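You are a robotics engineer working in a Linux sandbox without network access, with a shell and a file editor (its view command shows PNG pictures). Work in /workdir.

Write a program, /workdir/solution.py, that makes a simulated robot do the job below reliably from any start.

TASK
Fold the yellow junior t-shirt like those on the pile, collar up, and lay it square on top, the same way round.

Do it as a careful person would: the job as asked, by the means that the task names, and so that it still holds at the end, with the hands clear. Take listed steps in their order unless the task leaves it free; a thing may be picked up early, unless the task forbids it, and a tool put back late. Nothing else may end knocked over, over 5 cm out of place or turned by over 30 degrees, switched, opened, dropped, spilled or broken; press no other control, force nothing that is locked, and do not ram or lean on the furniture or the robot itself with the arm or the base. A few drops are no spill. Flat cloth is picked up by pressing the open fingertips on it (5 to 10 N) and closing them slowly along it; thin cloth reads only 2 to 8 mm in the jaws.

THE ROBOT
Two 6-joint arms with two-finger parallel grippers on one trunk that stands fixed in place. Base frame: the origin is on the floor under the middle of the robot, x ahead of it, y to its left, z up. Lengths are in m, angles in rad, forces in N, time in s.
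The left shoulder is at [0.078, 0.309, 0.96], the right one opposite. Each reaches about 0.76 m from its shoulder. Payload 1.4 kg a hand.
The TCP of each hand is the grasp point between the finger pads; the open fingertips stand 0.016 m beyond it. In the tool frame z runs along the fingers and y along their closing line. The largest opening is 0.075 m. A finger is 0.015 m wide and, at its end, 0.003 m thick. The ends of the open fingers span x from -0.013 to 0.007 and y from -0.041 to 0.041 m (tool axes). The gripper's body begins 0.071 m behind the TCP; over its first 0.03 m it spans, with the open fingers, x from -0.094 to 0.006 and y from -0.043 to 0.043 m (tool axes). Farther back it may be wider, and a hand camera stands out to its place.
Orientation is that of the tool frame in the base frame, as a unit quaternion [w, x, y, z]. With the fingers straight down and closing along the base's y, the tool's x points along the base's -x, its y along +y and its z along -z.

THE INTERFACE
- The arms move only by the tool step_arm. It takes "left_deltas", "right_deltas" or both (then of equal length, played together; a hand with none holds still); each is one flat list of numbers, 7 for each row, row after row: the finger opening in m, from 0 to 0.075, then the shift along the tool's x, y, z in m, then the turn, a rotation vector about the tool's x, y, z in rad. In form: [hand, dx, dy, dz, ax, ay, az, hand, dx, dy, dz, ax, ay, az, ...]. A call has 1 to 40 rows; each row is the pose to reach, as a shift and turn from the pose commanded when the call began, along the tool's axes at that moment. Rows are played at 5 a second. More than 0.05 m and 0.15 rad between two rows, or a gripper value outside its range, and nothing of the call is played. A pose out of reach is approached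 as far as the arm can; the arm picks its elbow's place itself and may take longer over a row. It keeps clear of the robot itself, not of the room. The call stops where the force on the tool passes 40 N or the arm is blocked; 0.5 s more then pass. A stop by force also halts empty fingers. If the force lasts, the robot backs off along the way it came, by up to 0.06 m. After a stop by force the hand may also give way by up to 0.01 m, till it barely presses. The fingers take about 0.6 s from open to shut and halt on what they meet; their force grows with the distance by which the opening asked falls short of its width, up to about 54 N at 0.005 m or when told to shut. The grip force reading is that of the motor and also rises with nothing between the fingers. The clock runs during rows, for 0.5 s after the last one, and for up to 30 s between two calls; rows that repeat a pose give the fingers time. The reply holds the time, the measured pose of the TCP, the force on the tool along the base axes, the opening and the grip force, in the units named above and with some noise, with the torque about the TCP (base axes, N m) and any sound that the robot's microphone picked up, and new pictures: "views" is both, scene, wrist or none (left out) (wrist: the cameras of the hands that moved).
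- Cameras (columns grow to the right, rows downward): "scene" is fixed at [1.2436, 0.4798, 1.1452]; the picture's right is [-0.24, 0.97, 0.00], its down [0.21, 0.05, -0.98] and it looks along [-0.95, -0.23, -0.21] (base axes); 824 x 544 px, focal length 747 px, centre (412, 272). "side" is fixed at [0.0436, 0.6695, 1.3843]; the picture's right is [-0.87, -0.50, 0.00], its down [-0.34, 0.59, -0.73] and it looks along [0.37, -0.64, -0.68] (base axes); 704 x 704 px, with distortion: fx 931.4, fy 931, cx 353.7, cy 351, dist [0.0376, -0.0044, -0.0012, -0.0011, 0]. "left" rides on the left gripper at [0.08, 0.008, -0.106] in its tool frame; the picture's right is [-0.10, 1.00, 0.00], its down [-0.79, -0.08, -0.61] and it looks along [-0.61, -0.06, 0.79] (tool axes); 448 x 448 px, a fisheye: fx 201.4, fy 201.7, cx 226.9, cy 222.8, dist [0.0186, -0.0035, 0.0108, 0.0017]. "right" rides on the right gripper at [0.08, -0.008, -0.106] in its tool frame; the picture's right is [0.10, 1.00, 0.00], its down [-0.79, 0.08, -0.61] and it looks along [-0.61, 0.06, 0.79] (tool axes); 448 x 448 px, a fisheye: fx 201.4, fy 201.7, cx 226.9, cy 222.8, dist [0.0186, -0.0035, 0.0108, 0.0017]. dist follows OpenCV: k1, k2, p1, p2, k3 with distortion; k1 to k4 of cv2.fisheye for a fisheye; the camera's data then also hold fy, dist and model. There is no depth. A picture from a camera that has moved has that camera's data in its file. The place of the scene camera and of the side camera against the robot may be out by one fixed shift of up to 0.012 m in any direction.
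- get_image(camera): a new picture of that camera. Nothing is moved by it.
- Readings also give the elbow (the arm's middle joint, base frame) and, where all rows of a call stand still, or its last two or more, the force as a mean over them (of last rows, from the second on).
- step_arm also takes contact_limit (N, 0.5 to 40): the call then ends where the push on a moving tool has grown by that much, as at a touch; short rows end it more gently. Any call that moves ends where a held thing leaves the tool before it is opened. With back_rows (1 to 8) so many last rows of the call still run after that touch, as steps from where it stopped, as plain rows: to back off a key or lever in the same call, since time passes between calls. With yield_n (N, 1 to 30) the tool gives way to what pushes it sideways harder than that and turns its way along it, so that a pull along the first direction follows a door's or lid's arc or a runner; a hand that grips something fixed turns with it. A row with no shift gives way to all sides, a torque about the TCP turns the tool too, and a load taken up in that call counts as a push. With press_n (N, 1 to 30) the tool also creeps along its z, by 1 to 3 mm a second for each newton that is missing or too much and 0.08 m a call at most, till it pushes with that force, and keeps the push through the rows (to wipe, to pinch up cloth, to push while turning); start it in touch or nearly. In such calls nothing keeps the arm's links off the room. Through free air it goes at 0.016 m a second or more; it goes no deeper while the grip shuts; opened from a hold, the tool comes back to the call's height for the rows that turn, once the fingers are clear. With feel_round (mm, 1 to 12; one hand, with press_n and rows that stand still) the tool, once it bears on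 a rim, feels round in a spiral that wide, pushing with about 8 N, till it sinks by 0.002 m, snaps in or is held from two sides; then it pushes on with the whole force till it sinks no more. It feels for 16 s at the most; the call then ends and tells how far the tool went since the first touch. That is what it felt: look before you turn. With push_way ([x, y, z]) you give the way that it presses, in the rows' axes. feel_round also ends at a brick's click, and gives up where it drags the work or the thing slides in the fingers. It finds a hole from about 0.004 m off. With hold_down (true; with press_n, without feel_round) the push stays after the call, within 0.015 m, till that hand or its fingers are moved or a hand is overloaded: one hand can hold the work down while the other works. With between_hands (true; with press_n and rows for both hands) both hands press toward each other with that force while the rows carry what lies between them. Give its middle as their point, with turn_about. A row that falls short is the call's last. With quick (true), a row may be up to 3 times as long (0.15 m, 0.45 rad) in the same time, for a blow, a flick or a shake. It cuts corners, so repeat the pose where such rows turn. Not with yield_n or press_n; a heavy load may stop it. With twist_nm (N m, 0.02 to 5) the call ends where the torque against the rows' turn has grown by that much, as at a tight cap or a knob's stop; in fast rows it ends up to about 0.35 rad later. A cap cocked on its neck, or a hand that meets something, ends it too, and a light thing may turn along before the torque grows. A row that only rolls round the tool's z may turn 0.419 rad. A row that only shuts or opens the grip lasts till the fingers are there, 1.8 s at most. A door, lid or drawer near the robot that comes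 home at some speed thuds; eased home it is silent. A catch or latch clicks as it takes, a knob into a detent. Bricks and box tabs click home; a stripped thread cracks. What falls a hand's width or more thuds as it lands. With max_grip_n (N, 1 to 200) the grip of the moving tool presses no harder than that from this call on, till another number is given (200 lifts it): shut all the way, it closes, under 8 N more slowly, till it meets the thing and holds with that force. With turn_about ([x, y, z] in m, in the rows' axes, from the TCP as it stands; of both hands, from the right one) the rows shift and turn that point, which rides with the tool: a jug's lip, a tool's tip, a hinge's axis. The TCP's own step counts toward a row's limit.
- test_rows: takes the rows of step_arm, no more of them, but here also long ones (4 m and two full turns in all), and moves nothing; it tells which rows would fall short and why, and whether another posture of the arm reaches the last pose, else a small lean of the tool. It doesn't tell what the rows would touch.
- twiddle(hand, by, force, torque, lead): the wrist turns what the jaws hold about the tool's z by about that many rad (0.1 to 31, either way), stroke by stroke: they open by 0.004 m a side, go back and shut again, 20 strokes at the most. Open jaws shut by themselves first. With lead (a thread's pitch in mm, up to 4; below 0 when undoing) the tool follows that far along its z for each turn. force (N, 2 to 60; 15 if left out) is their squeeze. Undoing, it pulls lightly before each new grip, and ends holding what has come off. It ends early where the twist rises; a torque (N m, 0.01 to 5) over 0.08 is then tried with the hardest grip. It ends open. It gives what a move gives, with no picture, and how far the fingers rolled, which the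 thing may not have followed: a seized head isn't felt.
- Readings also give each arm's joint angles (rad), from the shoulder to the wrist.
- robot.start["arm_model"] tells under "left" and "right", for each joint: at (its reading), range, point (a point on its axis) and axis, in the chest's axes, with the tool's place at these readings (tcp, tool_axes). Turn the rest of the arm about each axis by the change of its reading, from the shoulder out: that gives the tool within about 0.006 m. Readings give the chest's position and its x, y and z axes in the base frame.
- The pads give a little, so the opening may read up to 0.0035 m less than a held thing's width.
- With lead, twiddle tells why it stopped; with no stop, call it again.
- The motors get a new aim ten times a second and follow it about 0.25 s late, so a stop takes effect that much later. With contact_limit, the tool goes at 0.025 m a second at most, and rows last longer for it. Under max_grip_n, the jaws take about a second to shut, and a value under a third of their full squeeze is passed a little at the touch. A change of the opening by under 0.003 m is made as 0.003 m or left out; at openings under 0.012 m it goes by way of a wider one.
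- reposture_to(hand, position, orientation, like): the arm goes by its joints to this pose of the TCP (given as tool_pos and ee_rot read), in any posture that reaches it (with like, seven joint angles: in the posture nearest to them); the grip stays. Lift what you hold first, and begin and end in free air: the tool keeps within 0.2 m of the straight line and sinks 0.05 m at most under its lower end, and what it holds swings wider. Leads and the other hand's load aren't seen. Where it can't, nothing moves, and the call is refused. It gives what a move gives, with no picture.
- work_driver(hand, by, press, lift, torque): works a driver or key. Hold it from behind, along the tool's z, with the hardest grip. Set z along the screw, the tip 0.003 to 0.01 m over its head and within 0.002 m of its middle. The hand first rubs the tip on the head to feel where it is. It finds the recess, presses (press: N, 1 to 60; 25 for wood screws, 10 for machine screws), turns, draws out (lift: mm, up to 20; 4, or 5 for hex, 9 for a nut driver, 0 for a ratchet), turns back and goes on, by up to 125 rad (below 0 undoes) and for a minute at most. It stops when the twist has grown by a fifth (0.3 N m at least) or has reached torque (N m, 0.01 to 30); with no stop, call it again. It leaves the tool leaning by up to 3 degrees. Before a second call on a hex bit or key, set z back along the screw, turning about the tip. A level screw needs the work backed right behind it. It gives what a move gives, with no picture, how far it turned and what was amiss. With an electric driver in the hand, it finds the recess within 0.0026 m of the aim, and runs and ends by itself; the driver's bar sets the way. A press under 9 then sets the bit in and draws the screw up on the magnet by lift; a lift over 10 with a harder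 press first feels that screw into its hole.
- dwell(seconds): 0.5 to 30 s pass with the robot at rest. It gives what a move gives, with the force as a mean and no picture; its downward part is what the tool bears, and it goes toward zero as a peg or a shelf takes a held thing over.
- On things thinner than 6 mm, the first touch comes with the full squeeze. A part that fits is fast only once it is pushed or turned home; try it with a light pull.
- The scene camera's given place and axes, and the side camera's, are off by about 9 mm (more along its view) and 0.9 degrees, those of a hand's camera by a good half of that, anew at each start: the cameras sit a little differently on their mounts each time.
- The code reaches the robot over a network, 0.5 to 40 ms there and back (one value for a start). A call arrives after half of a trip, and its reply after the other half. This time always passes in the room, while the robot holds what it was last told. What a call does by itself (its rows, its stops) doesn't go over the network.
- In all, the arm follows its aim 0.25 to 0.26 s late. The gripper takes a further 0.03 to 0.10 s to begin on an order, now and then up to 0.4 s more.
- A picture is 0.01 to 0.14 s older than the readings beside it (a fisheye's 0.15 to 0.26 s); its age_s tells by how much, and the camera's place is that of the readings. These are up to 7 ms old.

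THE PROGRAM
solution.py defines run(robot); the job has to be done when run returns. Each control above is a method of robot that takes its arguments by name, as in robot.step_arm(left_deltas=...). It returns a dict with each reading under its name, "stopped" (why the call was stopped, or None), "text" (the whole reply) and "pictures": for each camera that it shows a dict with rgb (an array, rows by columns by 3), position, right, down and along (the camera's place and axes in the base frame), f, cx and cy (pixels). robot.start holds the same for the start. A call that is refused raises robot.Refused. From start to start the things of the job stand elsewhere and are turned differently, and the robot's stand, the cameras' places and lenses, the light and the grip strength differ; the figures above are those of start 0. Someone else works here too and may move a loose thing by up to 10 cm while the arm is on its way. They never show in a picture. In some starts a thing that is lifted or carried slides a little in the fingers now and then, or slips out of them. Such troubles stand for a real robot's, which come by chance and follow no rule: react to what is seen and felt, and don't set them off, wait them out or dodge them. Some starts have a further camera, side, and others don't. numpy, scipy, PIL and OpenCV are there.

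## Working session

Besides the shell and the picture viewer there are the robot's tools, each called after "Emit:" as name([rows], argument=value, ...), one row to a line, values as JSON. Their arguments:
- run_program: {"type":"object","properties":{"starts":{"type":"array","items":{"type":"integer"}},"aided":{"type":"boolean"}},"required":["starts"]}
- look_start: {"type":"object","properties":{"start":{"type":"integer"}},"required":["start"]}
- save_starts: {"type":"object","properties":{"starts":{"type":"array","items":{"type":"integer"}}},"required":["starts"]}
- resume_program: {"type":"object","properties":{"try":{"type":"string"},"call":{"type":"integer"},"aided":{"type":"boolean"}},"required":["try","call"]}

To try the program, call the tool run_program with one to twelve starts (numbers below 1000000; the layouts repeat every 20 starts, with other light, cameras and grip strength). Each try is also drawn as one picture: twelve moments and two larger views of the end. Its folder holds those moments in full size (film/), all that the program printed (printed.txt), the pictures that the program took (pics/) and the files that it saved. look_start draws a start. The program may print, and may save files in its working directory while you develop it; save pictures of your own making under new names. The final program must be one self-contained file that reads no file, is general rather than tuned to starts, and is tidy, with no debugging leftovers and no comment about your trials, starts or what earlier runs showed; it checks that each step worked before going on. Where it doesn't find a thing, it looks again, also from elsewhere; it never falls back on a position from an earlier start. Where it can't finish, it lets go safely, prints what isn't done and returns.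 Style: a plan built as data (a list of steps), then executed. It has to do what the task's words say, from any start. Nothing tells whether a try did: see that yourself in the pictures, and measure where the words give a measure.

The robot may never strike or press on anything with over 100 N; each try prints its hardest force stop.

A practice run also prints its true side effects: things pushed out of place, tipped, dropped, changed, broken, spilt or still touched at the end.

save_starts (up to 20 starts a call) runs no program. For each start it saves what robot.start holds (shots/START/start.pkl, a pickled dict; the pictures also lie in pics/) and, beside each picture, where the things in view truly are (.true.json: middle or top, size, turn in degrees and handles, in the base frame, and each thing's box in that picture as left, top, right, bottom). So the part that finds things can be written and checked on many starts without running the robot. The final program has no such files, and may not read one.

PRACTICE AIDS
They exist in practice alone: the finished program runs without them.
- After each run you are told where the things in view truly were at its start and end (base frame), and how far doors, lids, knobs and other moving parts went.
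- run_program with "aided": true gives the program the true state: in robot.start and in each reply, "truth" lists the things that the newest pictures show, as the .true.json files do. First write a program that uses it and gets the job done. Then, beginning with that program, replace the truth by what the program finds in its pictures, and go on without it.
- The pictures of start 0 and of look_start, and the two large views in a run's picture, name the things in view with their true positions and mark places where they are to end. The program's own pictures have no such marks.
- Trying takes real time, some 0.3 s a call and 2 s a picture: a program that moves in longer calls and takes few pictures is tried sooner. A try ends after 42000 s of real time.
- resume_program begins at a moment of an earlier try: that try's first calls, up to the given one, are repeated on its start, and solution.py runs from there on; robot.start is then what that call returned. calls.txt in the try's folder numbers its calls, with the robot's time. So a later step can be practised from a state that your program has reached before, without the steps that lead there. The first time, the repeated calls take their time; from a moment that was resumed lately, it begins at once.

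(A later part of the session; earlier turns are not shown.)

View /workdir/v/s.png

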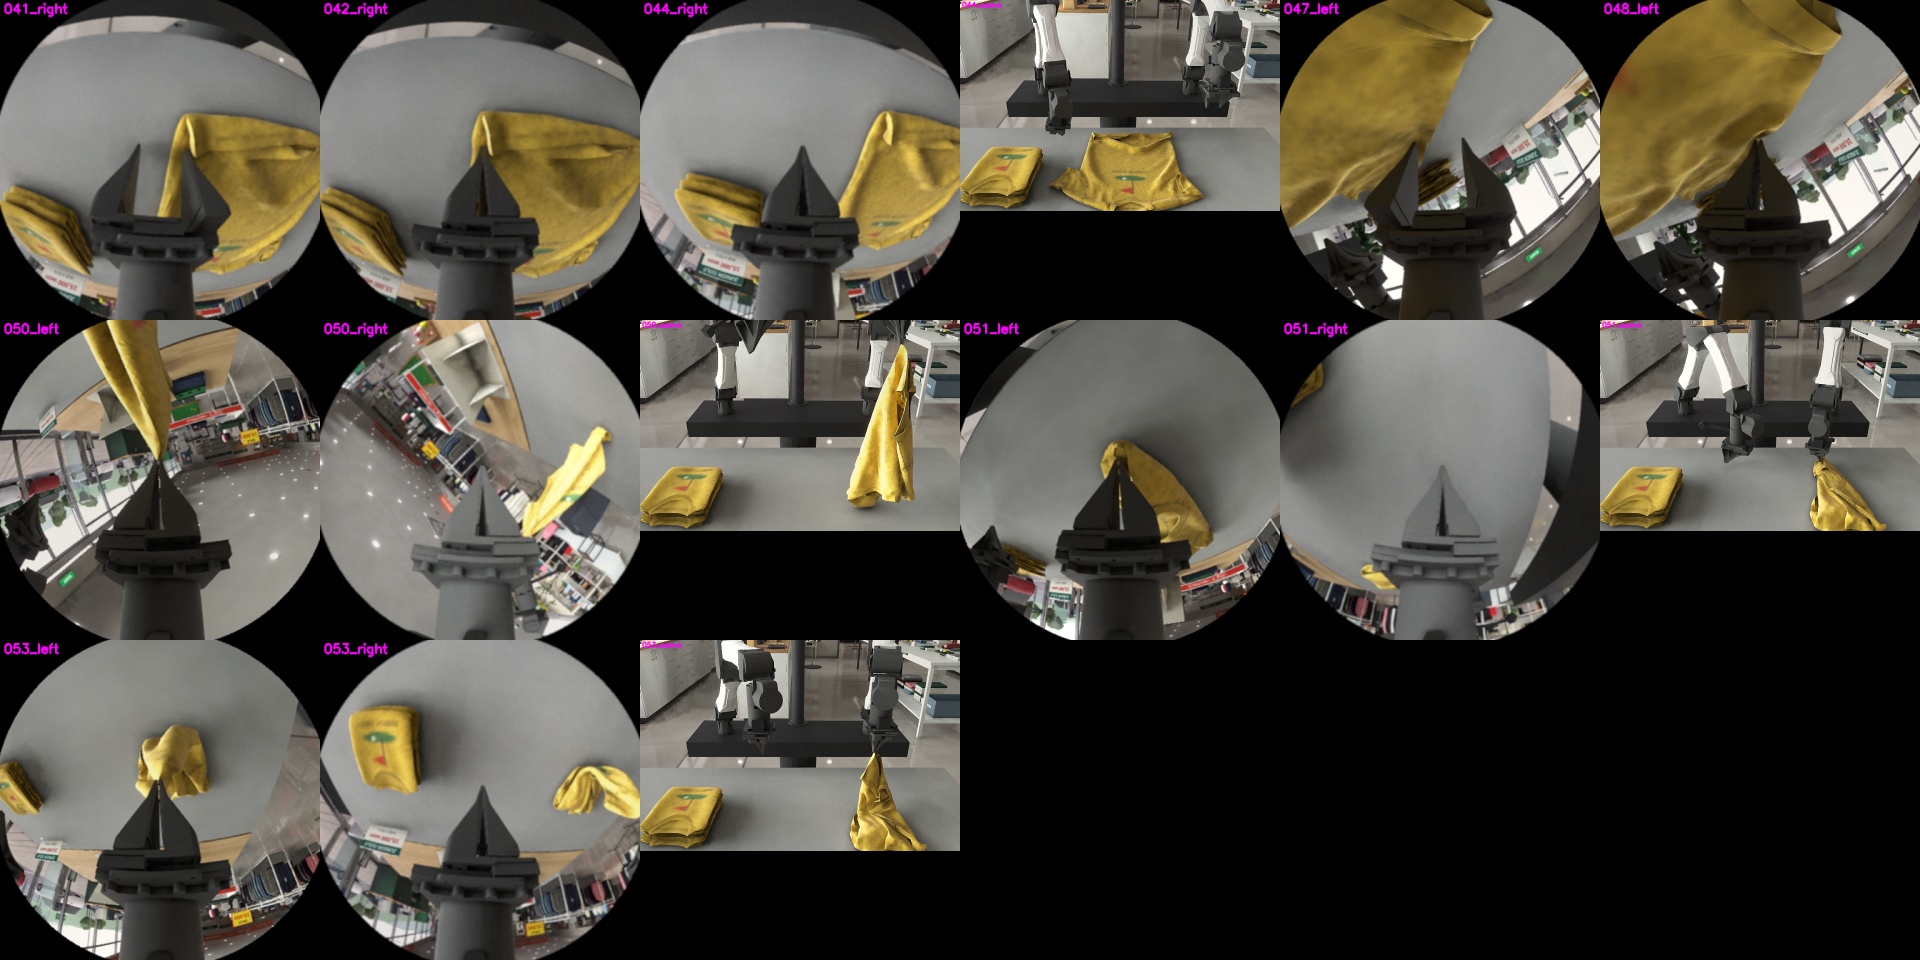

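```bash
cd /workdir; ls; ls dev runs; cat dev/arm.py; cat solution.py
```

```text
dev
pics
runs
shots
solution.py
start0
v
dev:
__pycache__
arm.py
ba_009_start16.pkl
ba_009_start3.pkl
ba_009_start9.pkl
cal.py
cal2.py
geo.py
show.py
top.py

runs:
002_start16
003_start16
004_start16
005_start16
006_start16
007_start16
008_start3
009_start16
009_start3
009_start9
010_start16
import time, numpy as np
from scipy.spatial.transform import Rotation as Rot, Slerp
DOWN=np.diag([-1.,1,-1])
BASE={'left':np.array([0.06,0.3,0.96]),'right':np.array([0.06,-0.3,0.96])}
HANDS=('left','right')
TIP=np.array([-0.003,0,0.016])
L1,L2,BEND,L3,TCP=0.264,0.2522,0.24,0.0739,np.array([0.0437,0,0.1665])+TIP
TABLE=0.738
def quat_R(q): return Rot.from_quat([q[1],q[2],q[3],q[0]]).as_matrix()
def rz(a): c,s=np.cos(a),np.sin(a); return np.array([[c,-s,0],[s,c,0],[0,0,1.]])
def ry(a): c,s=np.cos(a),np.sin(a); return np.array([[c,0,s],[0,1.,0],[-s,0,c]])
def rx(a): c,s=np.cos(a),np.sin(a); return np.array([[1.,0,0],[0,c,-s],[0,s,c]])
rad=np.radians
def ori(yaw=0,tilt=0,toward=None):
    """fingers down with the camera behind (seen along yaw), then the tips swung by tilt toward the heading 'toward'"""
    toward=yaw if toward is None else toward
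    return rz(toward)@ry(-tilt)@rz(yaw-toward)@DOWN
def ik(hand,p,R):
    """joints (heading, shoulder, elbow, pitch, yaw, roll) and margin; vectorised"""
    p=np.asarray(p,float); R=np.asarray(R)
    W=p-R@TCP-BASE[hand]
    hd=np.arctan2(W[...,1],W[...,0]); c,s=np.cos(hd),np.sin(hd)
    z=R[...,2]
    zr=z[...,0]*c+z[...,1]*s; zl=-z[...,0]*s+z[...,1]*c
    pitch=np.arctan2(zr,z[...,2])%(2*np.pi); yaw=np.arcsin(np.clip(zl,-1,1))
    ax=np.stack([np.cos(pitch)*c,np.cos(pitch)*s,-np.sin(pitch)],-1)
    roll=np.arctan2(-(R[...,1]*ax).sum(-1),(R[...,0]*ax).sum(-1))
    r=np.hypot(W[...,0],W[...,1])-0.02-L3*np.sin(pitch); h=W[...,2]-L3*np.cos(pitch)
    d=np.hypot(r,h)
    e=np.arccos(np.clip((d*d-L1*L1-L2*L2)/(2*L1*L2),-1,1))
    q2=np.arctan2(r,h)-np.arctan2(L2*np.sin(e),L1+L2*np.cos(e)); q4=e+BEND; q5=pitch-q2-q4
    q=np.stack([hd,q2,q4,q5,yaw,roll],-1)
    m=np.minimum.reduce([(L1+L2-d)*8,2.059-q2,q2+1.5,3.054-q4,1.536-abs(q5),1.536-abs(yaw),2.059-abs(roll),2.5-abs(hd)])
    return q,m
def fk(hand,q):
    hd,q2,q4,q5,yaw,roll=q
    R=rz(hd); p=BASE[hand]+R@[0.02,0,0]
    R=R@ry(q2); p=p+R@[0,0,L1]
    p=p+R@ry(q4-BEND)@[0,0,L2]; R=R@ry(q4+q5); p=p+R@[0,0,L3]
    R=R@rx(-yaw)@rz(roll)
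    return p+R@TCP,R
def heading(hand,p): return np.arctan2(p[1]-BASE[hand][1],p[0]-BASE[hand][0])
def lean(hand,p,yaw,least=0,margin=0.08):
    """least outward tilt that reaches p"""
    hd=heading(hand,p)
    T=np.arange(least,rad(110),rad(1.5))
    Rs=np.array([ori(yaw,t,hd) for t in T]); m=ik(hand,np.array(p),Rs)[1]
    k=np.argmax(m>margin) if (m>margin).any() else np.argmax(m)
    return Rs[k]
def grip_ori(hand,p,yaw,side=True,margin=0.12,zs=(-0.025,0.05)):
    """orientation near 'fingers down' with yaw, leaning about the closing line first"""
    C=[(abs(a)+2.5*abs(b),rz(yaw)@ry(-a)@rx(b)@DOWN) for a in rad(np.arange(-50,39,2.)) for b in rad(np.arange(-40,41,4.) if side else [0])]
    Rs=np.array([c[1] for c in C]); cost=np.array([c[0] for c in C])
    m=np.minimum.reduce([ik(hand,np.array([p[0],p[1],p[2]+dz]),Rs)[1] for dz in zs])
    k=np.argmin(cost+20*np.maximum(0,margin-m)); log('   grip_ori',hand,np.round(p,3),'cost %.2f margin %.2f'%(cost[k],m[k]))
    return Rs[k]
def log(*a):
    with open('log.txt','a') as f: print(*a,file=f)
class Rig:
    def __init__(s,robot,verbose=True):
        s.robot=robot; s.verbose=verbose; s.last=robot.start; s.n=0; s.tr=None
        s.cmd={h:s.pose(h) for h in HANDS}
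        s.g={h:(robot.start[h+'_opening'] if robot.start[h+'_finger_force']<5 else 0.0) for h in HANDS}
        s.restore()
    def pose(s,h):
        R=quat_R(s.last[h+'_ee_rot']); return np.array(s.last[h+'_tool_pos'])+R@TIP,R
    def keep(s):
        import pickle
        with open('state.pkl','ab') as f: pickle.dump((s.last['clock'],s.pose('left')[0],s.pose('right')[0],s.cmd,s.g),f)
    def restore(s):
        import pickle,glob
        if s.last.get('clock',0)==0: return
        best=(1e9,)
        for fn in glob.glob('/workdir/runs/*/state.pkl'):
            with open(fn,'rb') as f:
                while 1:
                    try: e=pickle.load(f)
                    except EOFError: break
                    d=abs(e[0]-s.last['clock'])*0.002+np.linalg.norm(e[1]-s.pose('left')[0])+np.linalg.norm(e[2]-s.pose('right')[0])
                    if d<best[0]: best=(d,e,fn)
        if best[0]<0.012: s.cmd,s.g=best[1][3],best[1][4]; log('restored',best[0],best[2])
        else: log('NOT restored',best[0])
    def jump(s,h,p,R):
        q=Rot.from_matrix(R).as_quat(); t=time.time(); c=s.last['clock']
        o=s.robot.reposture_to(hand=h,position=[float(x) for x in np.array(p)-R@TIP],orientation=[float(q[i]) for i in (3,0,1,2)])
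        s.last=o; s.cmd[h]=(np.array(p,float),R); s.keep()
        log('jump',h,'dt',round(o['clock']-c,1),'real',round(time.time()-t),((s.pose(h)[0]-p)*1000).round(0),o['stopped'])
        return o
    def pinch(s,spots,g=0.04,depth=0.02,views='wrist',z=TABLE,above=0.05):
        s.path({h:[([*p[:2],z+above],R,g)] for h,(p,R) in spots.items()},tag='hover')
        s.path({h:[([*p[:2],z+0.015],R,g),([*p[:2],z-depth],R,g)] for h,(p,R) in spots.items()},speed=0.1,tag='press',views=views)
        n=4
        s.send({h:[(np.array([*p[:2],z-depth+0.001*k]),R,max(0,g*(1-k/n))) for k in range(1,n+3)] for h,(p,R) in spots.items()},'close',views=views)
    def send(s,rows,tag='',**kw):
        """rows: {hand:[(p,R,g)]}"""
        a={}
        for h,rs in rows.items():
            p0,R0=s.cmd[h]; flat=[]
            for p,R,g in rs: flat+=[g,*(R0.T@(p-R@TIP-p0+R0@TIP)),*Rot.from_matrix(R0.T@R).as_rotvec()]
            a[h+'_deltas']=[float(x) for x in flat]
        t=time.time(); o=s.robot.step_arm(**a,**kw); s.last=o; s.n+=1
        for h,rs in rows.items():
            s.cmd[h]=(np.array(rs[-1][0]),rs[-1][1]); s.g[h]=rs[-1][2]
            if o['stopped'] or (h+' hand out of reach') in o['text'] or 'press_n' in kw: s.cmd[h]=s.pose(h)
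        s.keep()
        if s.verbose:
            log(f"[{s.n}] {tag} t={o['clock']} real={time.time()-t:.0f} rows={len(rs)} stop={o['stopped']}")
            for h,rs in rows.items():
                p,R=s.pose(h)
                log('    ',h,p.round(3),'err',((p-rs[-1][0])*1000).round(0),'rot %.1f'%np.degrees(Rot.from_matrix(R.T@rs[-1][1]).magnitude()),'F',o.get(h+'_mean force',o[h+'_force']),'open',o[h+'_opening'],o[h+'_finger_force'])
            for l in o['text'].split('\n'):
                if not any(k in l for k in ('_tool_pos','_ee_rot','_force','_torque','_opening','_joint angles','_elbow','chest ','clock:','joints allow','_mean force')): log('     !',l)
            s.truth()
        return o
    def truth(s):
        for t in s.last.get('truth') or []:
            if t['name'].startswith('yellow') and s.tr!=t:
                s.tr=t; log('      T own',t['own_corners'],'neck',t['neck'],'open',t['lies_open'],'top',t['top_z']); return t
    def path(s,way,speed=0.22,turn=0.7,hold=0,tag='',**kw):
        """way: {hand:[(p,R,g)...]} waypoints (equal counts); R may be a function of p; None keeps"""
        cur={h:(*s.cmd[h],s.g[h]) for h in way}; rows={h:[] for h in way}
        for i in range(len(next(iter(way.values())))):
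            nxt={}; n=1
            for h in way:
                p,R,g=way[h][i]; p0,R0,g0=cur[h]
                p=p0 if p is None else np.array(p,float); R=R0 if R is None else R; g=g0 if g is None else g
                nxt[h]=(p,R,g)
                n=max(n,np.linalg.norm(p-p0)/(speed/5),Rot.from_matrix(R0.T@R).magnitude()/(turn/5))
            n=int(np.ceil(n-1e-6))
            for h in way:
                (p0,R0,g0),(p,R,g)=cur[h],nxt[h]; rv=Rot.from_matrix(R0.T@R).as_rotvec()
                for k in range(1,n+1): rows[h].append((p0+(p-p0)*k/n,R0@Rot.from_rotvec(rv*k/n).as_matrix(),g))
            cur=nxt
        for h in way: rows[h]+=[rows[h][-1]]*hold
        N=len(next(iter(rows.values()))); views=kw.pop('views','none')
        for a in range(0,N,40):
            o=s.send({h:r[a:a+40] for h,r in rows.items()},tag,views=views if a+40>=N else 'none',**kw)
        return o
    def go(s,h,p=None,R=None,g=None,**kw): return s.path({h:[(p,R,g)]},**kw)
    def go2(s,l,r,**kw): return s.path({'left':[l],'right':[r]},**kw)
    def shot(s,*cams):
        out=[]
        for c in cams:
            try: o=s.robot.get_image(camera=c); out.append(o['pictures'][c])
            except s.robot.Refused as e: print('refused',e)
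        return out
    def things(s):
        T=s.last.get('truth') or []
        sh=[t for t in T if t['name'].startswith('yellow')]; pl=sorted([t for t in T if t['name'].startswith('folded')],key=lambda t:-t['centre'][2])
        return (sh[0] if sh else None),(pl[0] if pl else None)
def unit(a): return np.array([np.cos(a),np.sin(a),0.])
def edge_pinch(r,spots,g=0.045,inset=0.02,depth=0.02,z=TABLE,views='wrist',jump=True):
    """spots {hand:(edge point, outward angle, yaw)}; the inner finger stays 'inset' inside the edge"""
    S={}
    for h,(p,out,yaw) in spots.items():
        n=unit(out); p=np.array([p[0],p[1],z]); inner=p-n*inset; c=inner+n*g/2
        S[h]=(c,inner,grip_ori(h,c,yaw))
    for h,(c,i,R) in S.items():
        if jump: r.jump(h,c+[0,0,0.09],R)
    r.path({h:[(c+[0,0,0.025],R,g)] for h,(c,i,R) in S.items()},tag='hover',hold=1)
    off={h:(r.pose(h)[0]-r.cmd[h][0])*[1,1,0] for h in S}
    r.path({h:[(c-off[h]+[0,0,-depth],R,g)] for h,(c,i,R) in S.items()},speed=0.1,tag='press',views=views)
    n=5
    r.send({h:[(c-off[h]+(i-c)*min(1,k/n)+[0,0,-depth+0.001*k],R,max(0,g*(1-k/n))) for k in range(1,n+3)] for h,(c,i,R) in S.items()},'close',views=views)
def hang_ori(h,p,yaw,least=0): return lean(h,np.array(p,float),yaw,least,0.15)
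PROBES=np.array([[0.083,0,-0.122],[0,0,0],[-0.04,0.065,-0.1],[-0.04,-0.065,-0.1],[-0.09,0,-0.1]])
def room(hand,p,R):
    m=ik(hand,p,R)[1]
    pts=p[...,None,:]+np.einsum('...ij,kj->...ki',R,PROBES)
    c=np.maximum(pts[...,0]-0.185,np.maximum(abs(pts[...,1])-0.53,pts[...,2]-1.3)).min(-1)
    return np.minimum(m,c*8)
TILTS=rad(np.arange(-45,111,1.))
def feasible(hand,P,R,margin=0.1):
    """lean each orientation about the arm's tangent as little as needed"""
    d=P-BASE[hand]; hd=np.arctan2(d[:,1],d[:,0]); ax=np.stack([np.sin(hd),-np.cos(hd),0*hd],-1)
    L=Rot.from_rotvec((ax[:,None]*TILTS[None,:,None]).reshape(-1,3)).as_matrix().reshape(len(P),len(TILTS),3,3)@R[:,None]
    PP=np.broadcast_to(P[:,None],L.shape[:2]+(3,))
    roll=ik(hand,PP,L)[0][...,5]; ex=np.clip(roll,-1.93,1.93)-roll
    L=L@Rot.from_rotvec(np.outer(ex.ravel(),[0,0,1])).as_matrix().reshape(L.shape)
    m=room(hand,PP,L); k=np.argmin(abs(TILTS)[None]+30*np.maximum(0,margin-m),1); i=np.arange(len(P))
    return L[i,k],m[i,k]
def track(r,way,speed=0.2,turn=0.65,hold=0,tag='',**kw):
    cur={h:(*r.cmd[h],r.g[h]) for h in way}; S={h:[cur[h]] for h in way}
    for i in range(len(next(iter(way.values())))):
        nxt={}; n=1
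        for h in way:
            p,R,g=way[h][i]; p0,R0,g0=cur[h]
            nxt[h]=(p0 if p is None else np.array(p,float),R0 if R is None else R,g0 if g is None else g)
            n=max(n,np.linalg.norm(nxt[h][0]-p0)/0.01,Rot.from_matrix(R0.T@nxt[h][1]).magnitude()/0.05)
        n=int(np.ceil(n))
        for h in way:
            (p0,R0,g0),(p,R,g)=cur[h],nxt[h]; rv=Rot.from_matrix(R0.T@R).as_rotvec()
            for k in range(1,n+1): S[h].append((p0+(p-p0)*k/n,R0@Rot.from_rotvec(rv*k/n).as_matrix(),g))
        cur=nxt
    cost=0; T={}
    for h in way:
        P=np.array([s[0] for s in S[h]]); R,m=feasible(h,P,np.array([s[1] for s in S[h]])); R[0]=r.cmd[h][1]
        if m[1:].min()<0.03: log('   LOW MARGIN',h,m.min(),P[m.argmin()])
        Q=Rot.from_matrix(R); T[h]=(P,Q,[s[2] for s in S[h]])
        cost=np.maximum(cost,np.maximum(np.linalg.norm(np.diff(P-R@TIP,axis=0),axis=1)/(speed/5),(Q[:-1].inv()*Q[1:]).magnitude()/(turn/5)))
    c=np.r_[0,np.cumsum(cost+1e-6)]; n=int(np.ceil(c[-1])); u=np.interp(np.arange(1,n+1)/n*c[-1],c,np.arange(len(c))).clip(0,len(c)-1)
    rows={}
    for h,(P,Q,G) in T.items():
        Rs=Slerp(np.arange(len(P)),Q)(u).as_matrix(); Ps=np.stack([np.interp(u,np.arange(len(P)),P[:,k]) for k in range(3)],-1)
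        rows[h]=[(p,R,G[int(np.ceil(x-1e-6))]) for p,R,x in zip(Ps,Rs,u)]; rows[h]+=[rows[h][-1]]*hold
    views=kw.pop('views','none'); N=n+hold
    for a in range(0,N,40):
        o=r.send({h:x[a:a+40] for h,x in rows.items()},tag,views=views if a+40>=N else 'none',**kw)
        if 'out of reach' in o['text']: raise RuntimeError('fell short')
    return o
def two(r,W,**kw): return track(r,{'left':[w[0] for w in W],'right':[w[1] for w in W]},**kw)
def grip_ori(hand,p,yaw,side=True,margin=0.12,zs=(-0.025,0.05)):
    C=[(abs(a)+2.5*abs(b),rz(yaw)@ry(-a)@rx(b)@DOWN) for a in rad(np.arange(-50,39,2.)) for b in rad(np.arange(-40,41,4.) if side else [0])]
    Rs=np.array([c[1] for c in C]); cost=np.array([c[0] for c in C])
    m=np.minimum.reduce([room(hand,np.tile([p[0],p[1],p[2]+dz],(len(Rs),1)),Rs) for dz in zs])
    k=np.argmin(cost+20*np.maximum(0,margin-m)); log('   grip_ori',hand,np.round(p,3),'cost %.2f margin %.2f'%(cost[k],m[k]))
    return Rs[k]
import sys; sys.path.insert(0,'/workdir/dev')
from arm import *
def run(robot):
    r=Rig(robot)
    r.jump('left',[.35,.3,.92],ori(0))
    edge_pinch(r,{'right':((0.265,-0.108),rad(-92),rad(0))})
    track(r,{'right':[([.275,-.12,.78],ori(0),0),([.28,-.2,.78],ori(0),0)]},views='both')
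    sh,_=r.things(); log(sh)
    edge_pinch(r,{'left':((0.567,-0.112),rad(-25),rad(-105))})
    def both(x,z,ang=90,y0=0.06,w=0.165,g=0):
        d=unit(rad(ang))*w; c=np.array([x,y0,z])
        return (c+d,ori(rad(ang-110)),g),(c-d,ori(rad(ang-20)),g)
    two(r,[both(.42,.82,ang=25,y0=-.12,w=.15),both(.45,.95,ang=70,y0=-.02),both(.47,1.05),both(.55,1.22)],views='both',hold=2)
    two(r,[both(.66,1.17),both(.66,1.11),both(.35,.82),both(.28,.755)],views='both')
    two(r,[both(.28,.755,g=0.04)])
    two(r,[(([.44,.22,.95],ori(0),0),([.44,-.1,.95],ori(0),0))],views='both')
```

```bash
cd /workdir; cat dev/geo.py; cat dev/show.py; cat dev/top.py; cat runs/010_start16/calls.txt | cut -c1-200
```

```text
import numpy as np, cv2, json, pickle, glob
from PIL import Image
def project(cam, P):
    P=np.asarray(P,float)
    d=P-np.asarray(cam['position'])
    x=d@np.asarray(cam['right']); y=d@np.asarray(cam['down']); z=d@np.asarray(cam['along'])
    f=cam['f']; fy=cam.get('fy',f)
    if cam.get('model')=='fisheye':
        r=np.hypot(x,y)+1e-12; th=np.arctan2(r,z); k=cam['dist']; t2=th*th
        td=th*(1+t2*(k[0]+t2*(k[1]+t2*(k[2]+t2*k[3]))))
        u=cam['cx']+f*td*x/r; v=cam['cy']+fy*td*y/r
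        ok=th<1.13
    else:
        zz=np.maximum(z,1e-3); a=x/zz; b=y/zz
        ok=(z>0.01)&(a*a+b*b<1.2)
        if 'dist' in cam:
            k1,k2,p1,p2,k3=cam['dist']; r2=a*a+b*b; s=1+r2*(k1+r2*(k2+r2*k3))
            a,b=a*s+2*p1*a*b+p2*(r2+2*a*a), b*s+p1*(r2+2*b*b)+2*p2*a*b
        u=cam['cx']+f*a; v=cam['cy']+fy*b
    return np.stack([u,v],-1),ok
def load(path):
    cam=json.load(open(path[:-4]+'.json')); cam['rgb']=np.array(Image.open(path).convert('RGB')); return cam
def ortho(cam,z=0.74,xr=(0,1.0),yr=(-0.7,0.7),res=0.002):
    xs=np.arange(xr[1],xr[0],-res); ys=np.arange(yr[1],yr[0],-res)
    X,Y=np.meshgrid(xs,ys,indexing='ij')
    uv,ok=project(cam,np.stack([X,Y,np.full_like(X,z)],-1))
    uv[~ok]=-10
    return cv2.remap(cam['rgb'],uv[...,0].astype('f4'),uv[...,1].astype('f4'),cv2.INTER_LINEAR)
def grid(im,xr,yr,res,step=0.1,col=(255,0,255)):
    im=im.copy()
    for x in np.arange(np.ceil(xr[0]/step)*step,xr[1]+1e-6,step):
        for y in np.arange(np.ceil(yr[0]/step)*step,yr[1]+1e-6,step):
            cv2.drawMarker(im,(int(round((yr[1]-y)/res)),int(round((xr[1]-x)/res))),col,cv2.MARKER_CROSS,5,1)
        cv2.putText(im,'%.1f'%x,(2,int((xr[1]-x)/res)+4),0,0.35,(255,255,255),1)
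    for y in np.arange(np.ceil(yr[0]/step)*step,yr[1]+1e-6,step):
        cv2.putText(im,'%.1f'%y,(int((yr[1]-y)/res)-10,10),0,0.35,(255,255,255),1)
    return im
def sheet(ims,cols,path,size=None):
    if size: ims=[cv2.resize(i,(size,int(round(size*i.shape[0]/i.shape[1]))),interpolation=cv2.INTER_AREA if i.shape[1]>size else cv2.INTER_CUBIC) for i in ims]
    h=max(i.shape[0] for i in ims); w=max(i.shape[1] for i in ims)
    W=np.zeros((h*((len(ims)+cols-1)//cols),w*cols,3),np.uint8)
    for k,i in enumerate(ims):
        if i.ndim==2: i=np.dstack([i]*3)
        W[k//cols*h:k//cols*h+i.shape[0],k%cols*w:k%cols*w+i.shape[1]]=i
    Image.fromarray(W).save(path)
#!/usr/bin/env python3
"""show.py RUN pattern cols size -> v/s.png"""
import sys,glob,re; sys.path.insert(0,'/workdir/dev')
from geo import *
run=sorted(glob.glob('/workdir/runs/*'))[-1] if sys.argv[1]=='-' else glob.glob(f'/workdir/runs/{int(sys.argv[1]):03d}_*')[0]
fs=[f for f in sorted(glob.glob(run+'/pics/*.png')) if re.search(sys.argv[2],f.split('/')[-1])]
ims=[]
for f in fs:
    im=np.array(Image.open(f).convert('RGB'))
    if len(sys.argv)>5 and im.shape[0]==448: im=im[:int(sys.argv[5])]
    im=im.copy(); cv2.putText(im,f.split('/')[-1][:-4],(5,18),0,0.6,(255,0,255),2); ims.append(im)
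sheet(ims,int(sys.argv[3]),'/workdir/v/s.png',int(sys.argv[4])); print(run,len(fs))
#!/usr/bin/env python3
"""top.py RUN regex x0 x1 y0 y1 res cols [z] -> v/s.png"""
import sys,glob,re; sys.path.insert(0,'/workdir/dev')
from geo import *
run=sorted(glob.glob('/workdir/runs/*'))[-1] if sys.argv[1]=='-' else glob.glob(f'/workdir/runs/{int(sys.argv[1]):03d}_*')[0]
fs=[f for f in sorted(glob.glob(run+'/pics/*.png')) if re.search(sys.argv[2],f.split('/')[-1])]
x0,x1,y0,y1,res=map(float,sys.argv[3:8]); ims=[]; z=float(sys.argv[9]) if len(sys.argv)>9 else 0.742
for f in fs:
    im=grid(ortho(load(f),z,(x0,x1),(y0,y1),res),(x0,x1),(y0,y1),res); cv2.putText(im,f.split('/')[-1][:-4],(25,30),0,0.6,(255,0,255),2); ims.append(im)
sheet(ims,int(sys.argv[8]),'/workdir/v/s.png'); print(run,len(fs))
1 2.2 s step_arm
2 3.3 s step_arm
3 4.8 s step_arm
4 16.8 s step_arm
5 17.9 s step_arm
6 19.4 s step_arm
7 20.4 s step_arm
8 21.9 s step_arm
9 38.0 s step_arm
10 40.0 s step_arm
11 42.1 s step_arm
12 42.2 s get_image
13 46.5 s step_arm
14 47.9 s step_arm
15 49.4 s step_arm
16 51.2 s step_arm
17 52.3 s reposture_to
18 53.9 s reposture_to
19 54.9 s step_arm
20 56.2 s step_arm
21 57.9 s step_arm
22 61.7 s step_arm
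23 65.8 s step_arm
24 66.8 s step_arm
25 68.5 s step_arm
26 68.6 s get_image
27 69.5 s reposture_to
28 70.5 s reposture_to
29 71.6 s step_arm
30 72.8 s step_arm
31 74.7 s step_arm
32 76.1 s step_arm
33 77.5 s reposture_to
34 78.6 s step_arm
35 79.8 s step_arm
36 81.7 s step_arm
37 86.9 s step_arm
38 91.5 s step_arm
39 92.6 s step_arm
40 95.2 s step_arm
```

```bash
cd /workdir; ls runs/006_start16 runs/006_start16/pics runs/006_start16/film; python dev/show.py 6 '0(2[3-9]|3).*' 3 560; ls shots/16 shots/16/pics; cat shots/16/pics/000_scene.true.json
```

```text
runs/006_start16:
calls.txt
film
film.png
log.txt
pics
printed.txt
solution.py
state.pkl

runs/006_start16/film:
00_42s.png
01_48s.png
02_48s.png
03_54s.png
04_54s.png
05_62s.png
06_62s.png
07_66s.png
08_66s.png
09_69s.png
10_69s.png
11_69s.png

runs/006_start16/pics:
022_left.json
022_left.png
027_left.json
027_left.png
027_right.json
027_right.png
028_left.json
028_left.png
028_right.json
028_right.png
029_left.json
029_left.png
029_right.json
029_right.png
029_scene.json
029_scene.png
030_left.json
030_left.png
030_right.json
030_right.png
030_scene.json
030_scene.png
032_left.json
032_left.png
032_right.json
032_right.png
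032_scene.json
032_scene.png
033_side.json
033_side.png
/workdir/runs/006_start16 14
shots/16:
pics
start.pkl

shots/16/pics:
000_left.json
000_left.png
000_left.true.json
000_right.json
000_right.png
000_right.true.json
000_scene.json
000_scene.png
000_scene.true.json
000_side.json
000_side.png
000_side.true.json
{"time_s": 0.0, "things": [{"name": "yellow junior t-shirt", "centre": [0.409, -0.032, 0.77], "corners": [[0.378, 0.072, 0.745], [0.313, -0.045, 0.755], [0.479, -0.121, 0.75], [0.514, 0.02, 0.747]], "top_z": 0.843, "own_corners": [[0.375, -0.045, 0.742], [0.421, -0.053, 0.742], [0.47, -0.1, 0.741], [0.378, 0.058, 0.741]], "lies_open": 0.21, "neck": [0.466, 0.0, 0.741], "box": [304, 336, 465, 480]}, {"name": "folded yellow t-shirt", "centre": [0.485, -0.338, 0.792], "size": [0.189, 0.229, 0.021], "yaw": -94.0, "tilt": 0, "foot_top_z": [0.782, 0.802], "box": [0, 378, 212, 505]}, {"name": "folded yellow t-shirt", "centre": [0.484, -0.34, 0.771], "size": [0.189, 0.229, 0.021], "yaw": -92.0, "tilt": 0, "foot_top_z": [0.758, 0.783], "box": [5, 393, 214, 516]}, {"name": "folded yellow t-shirt", "centre": [0.49, -0.347, 0.75], "size": [0.189, 0.229, 0.021], "yaw": -95.0, "tilt": 0, "foot_top_z": [0.738, 0.762], "box": [0, 412, 213, 537]}]}
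```

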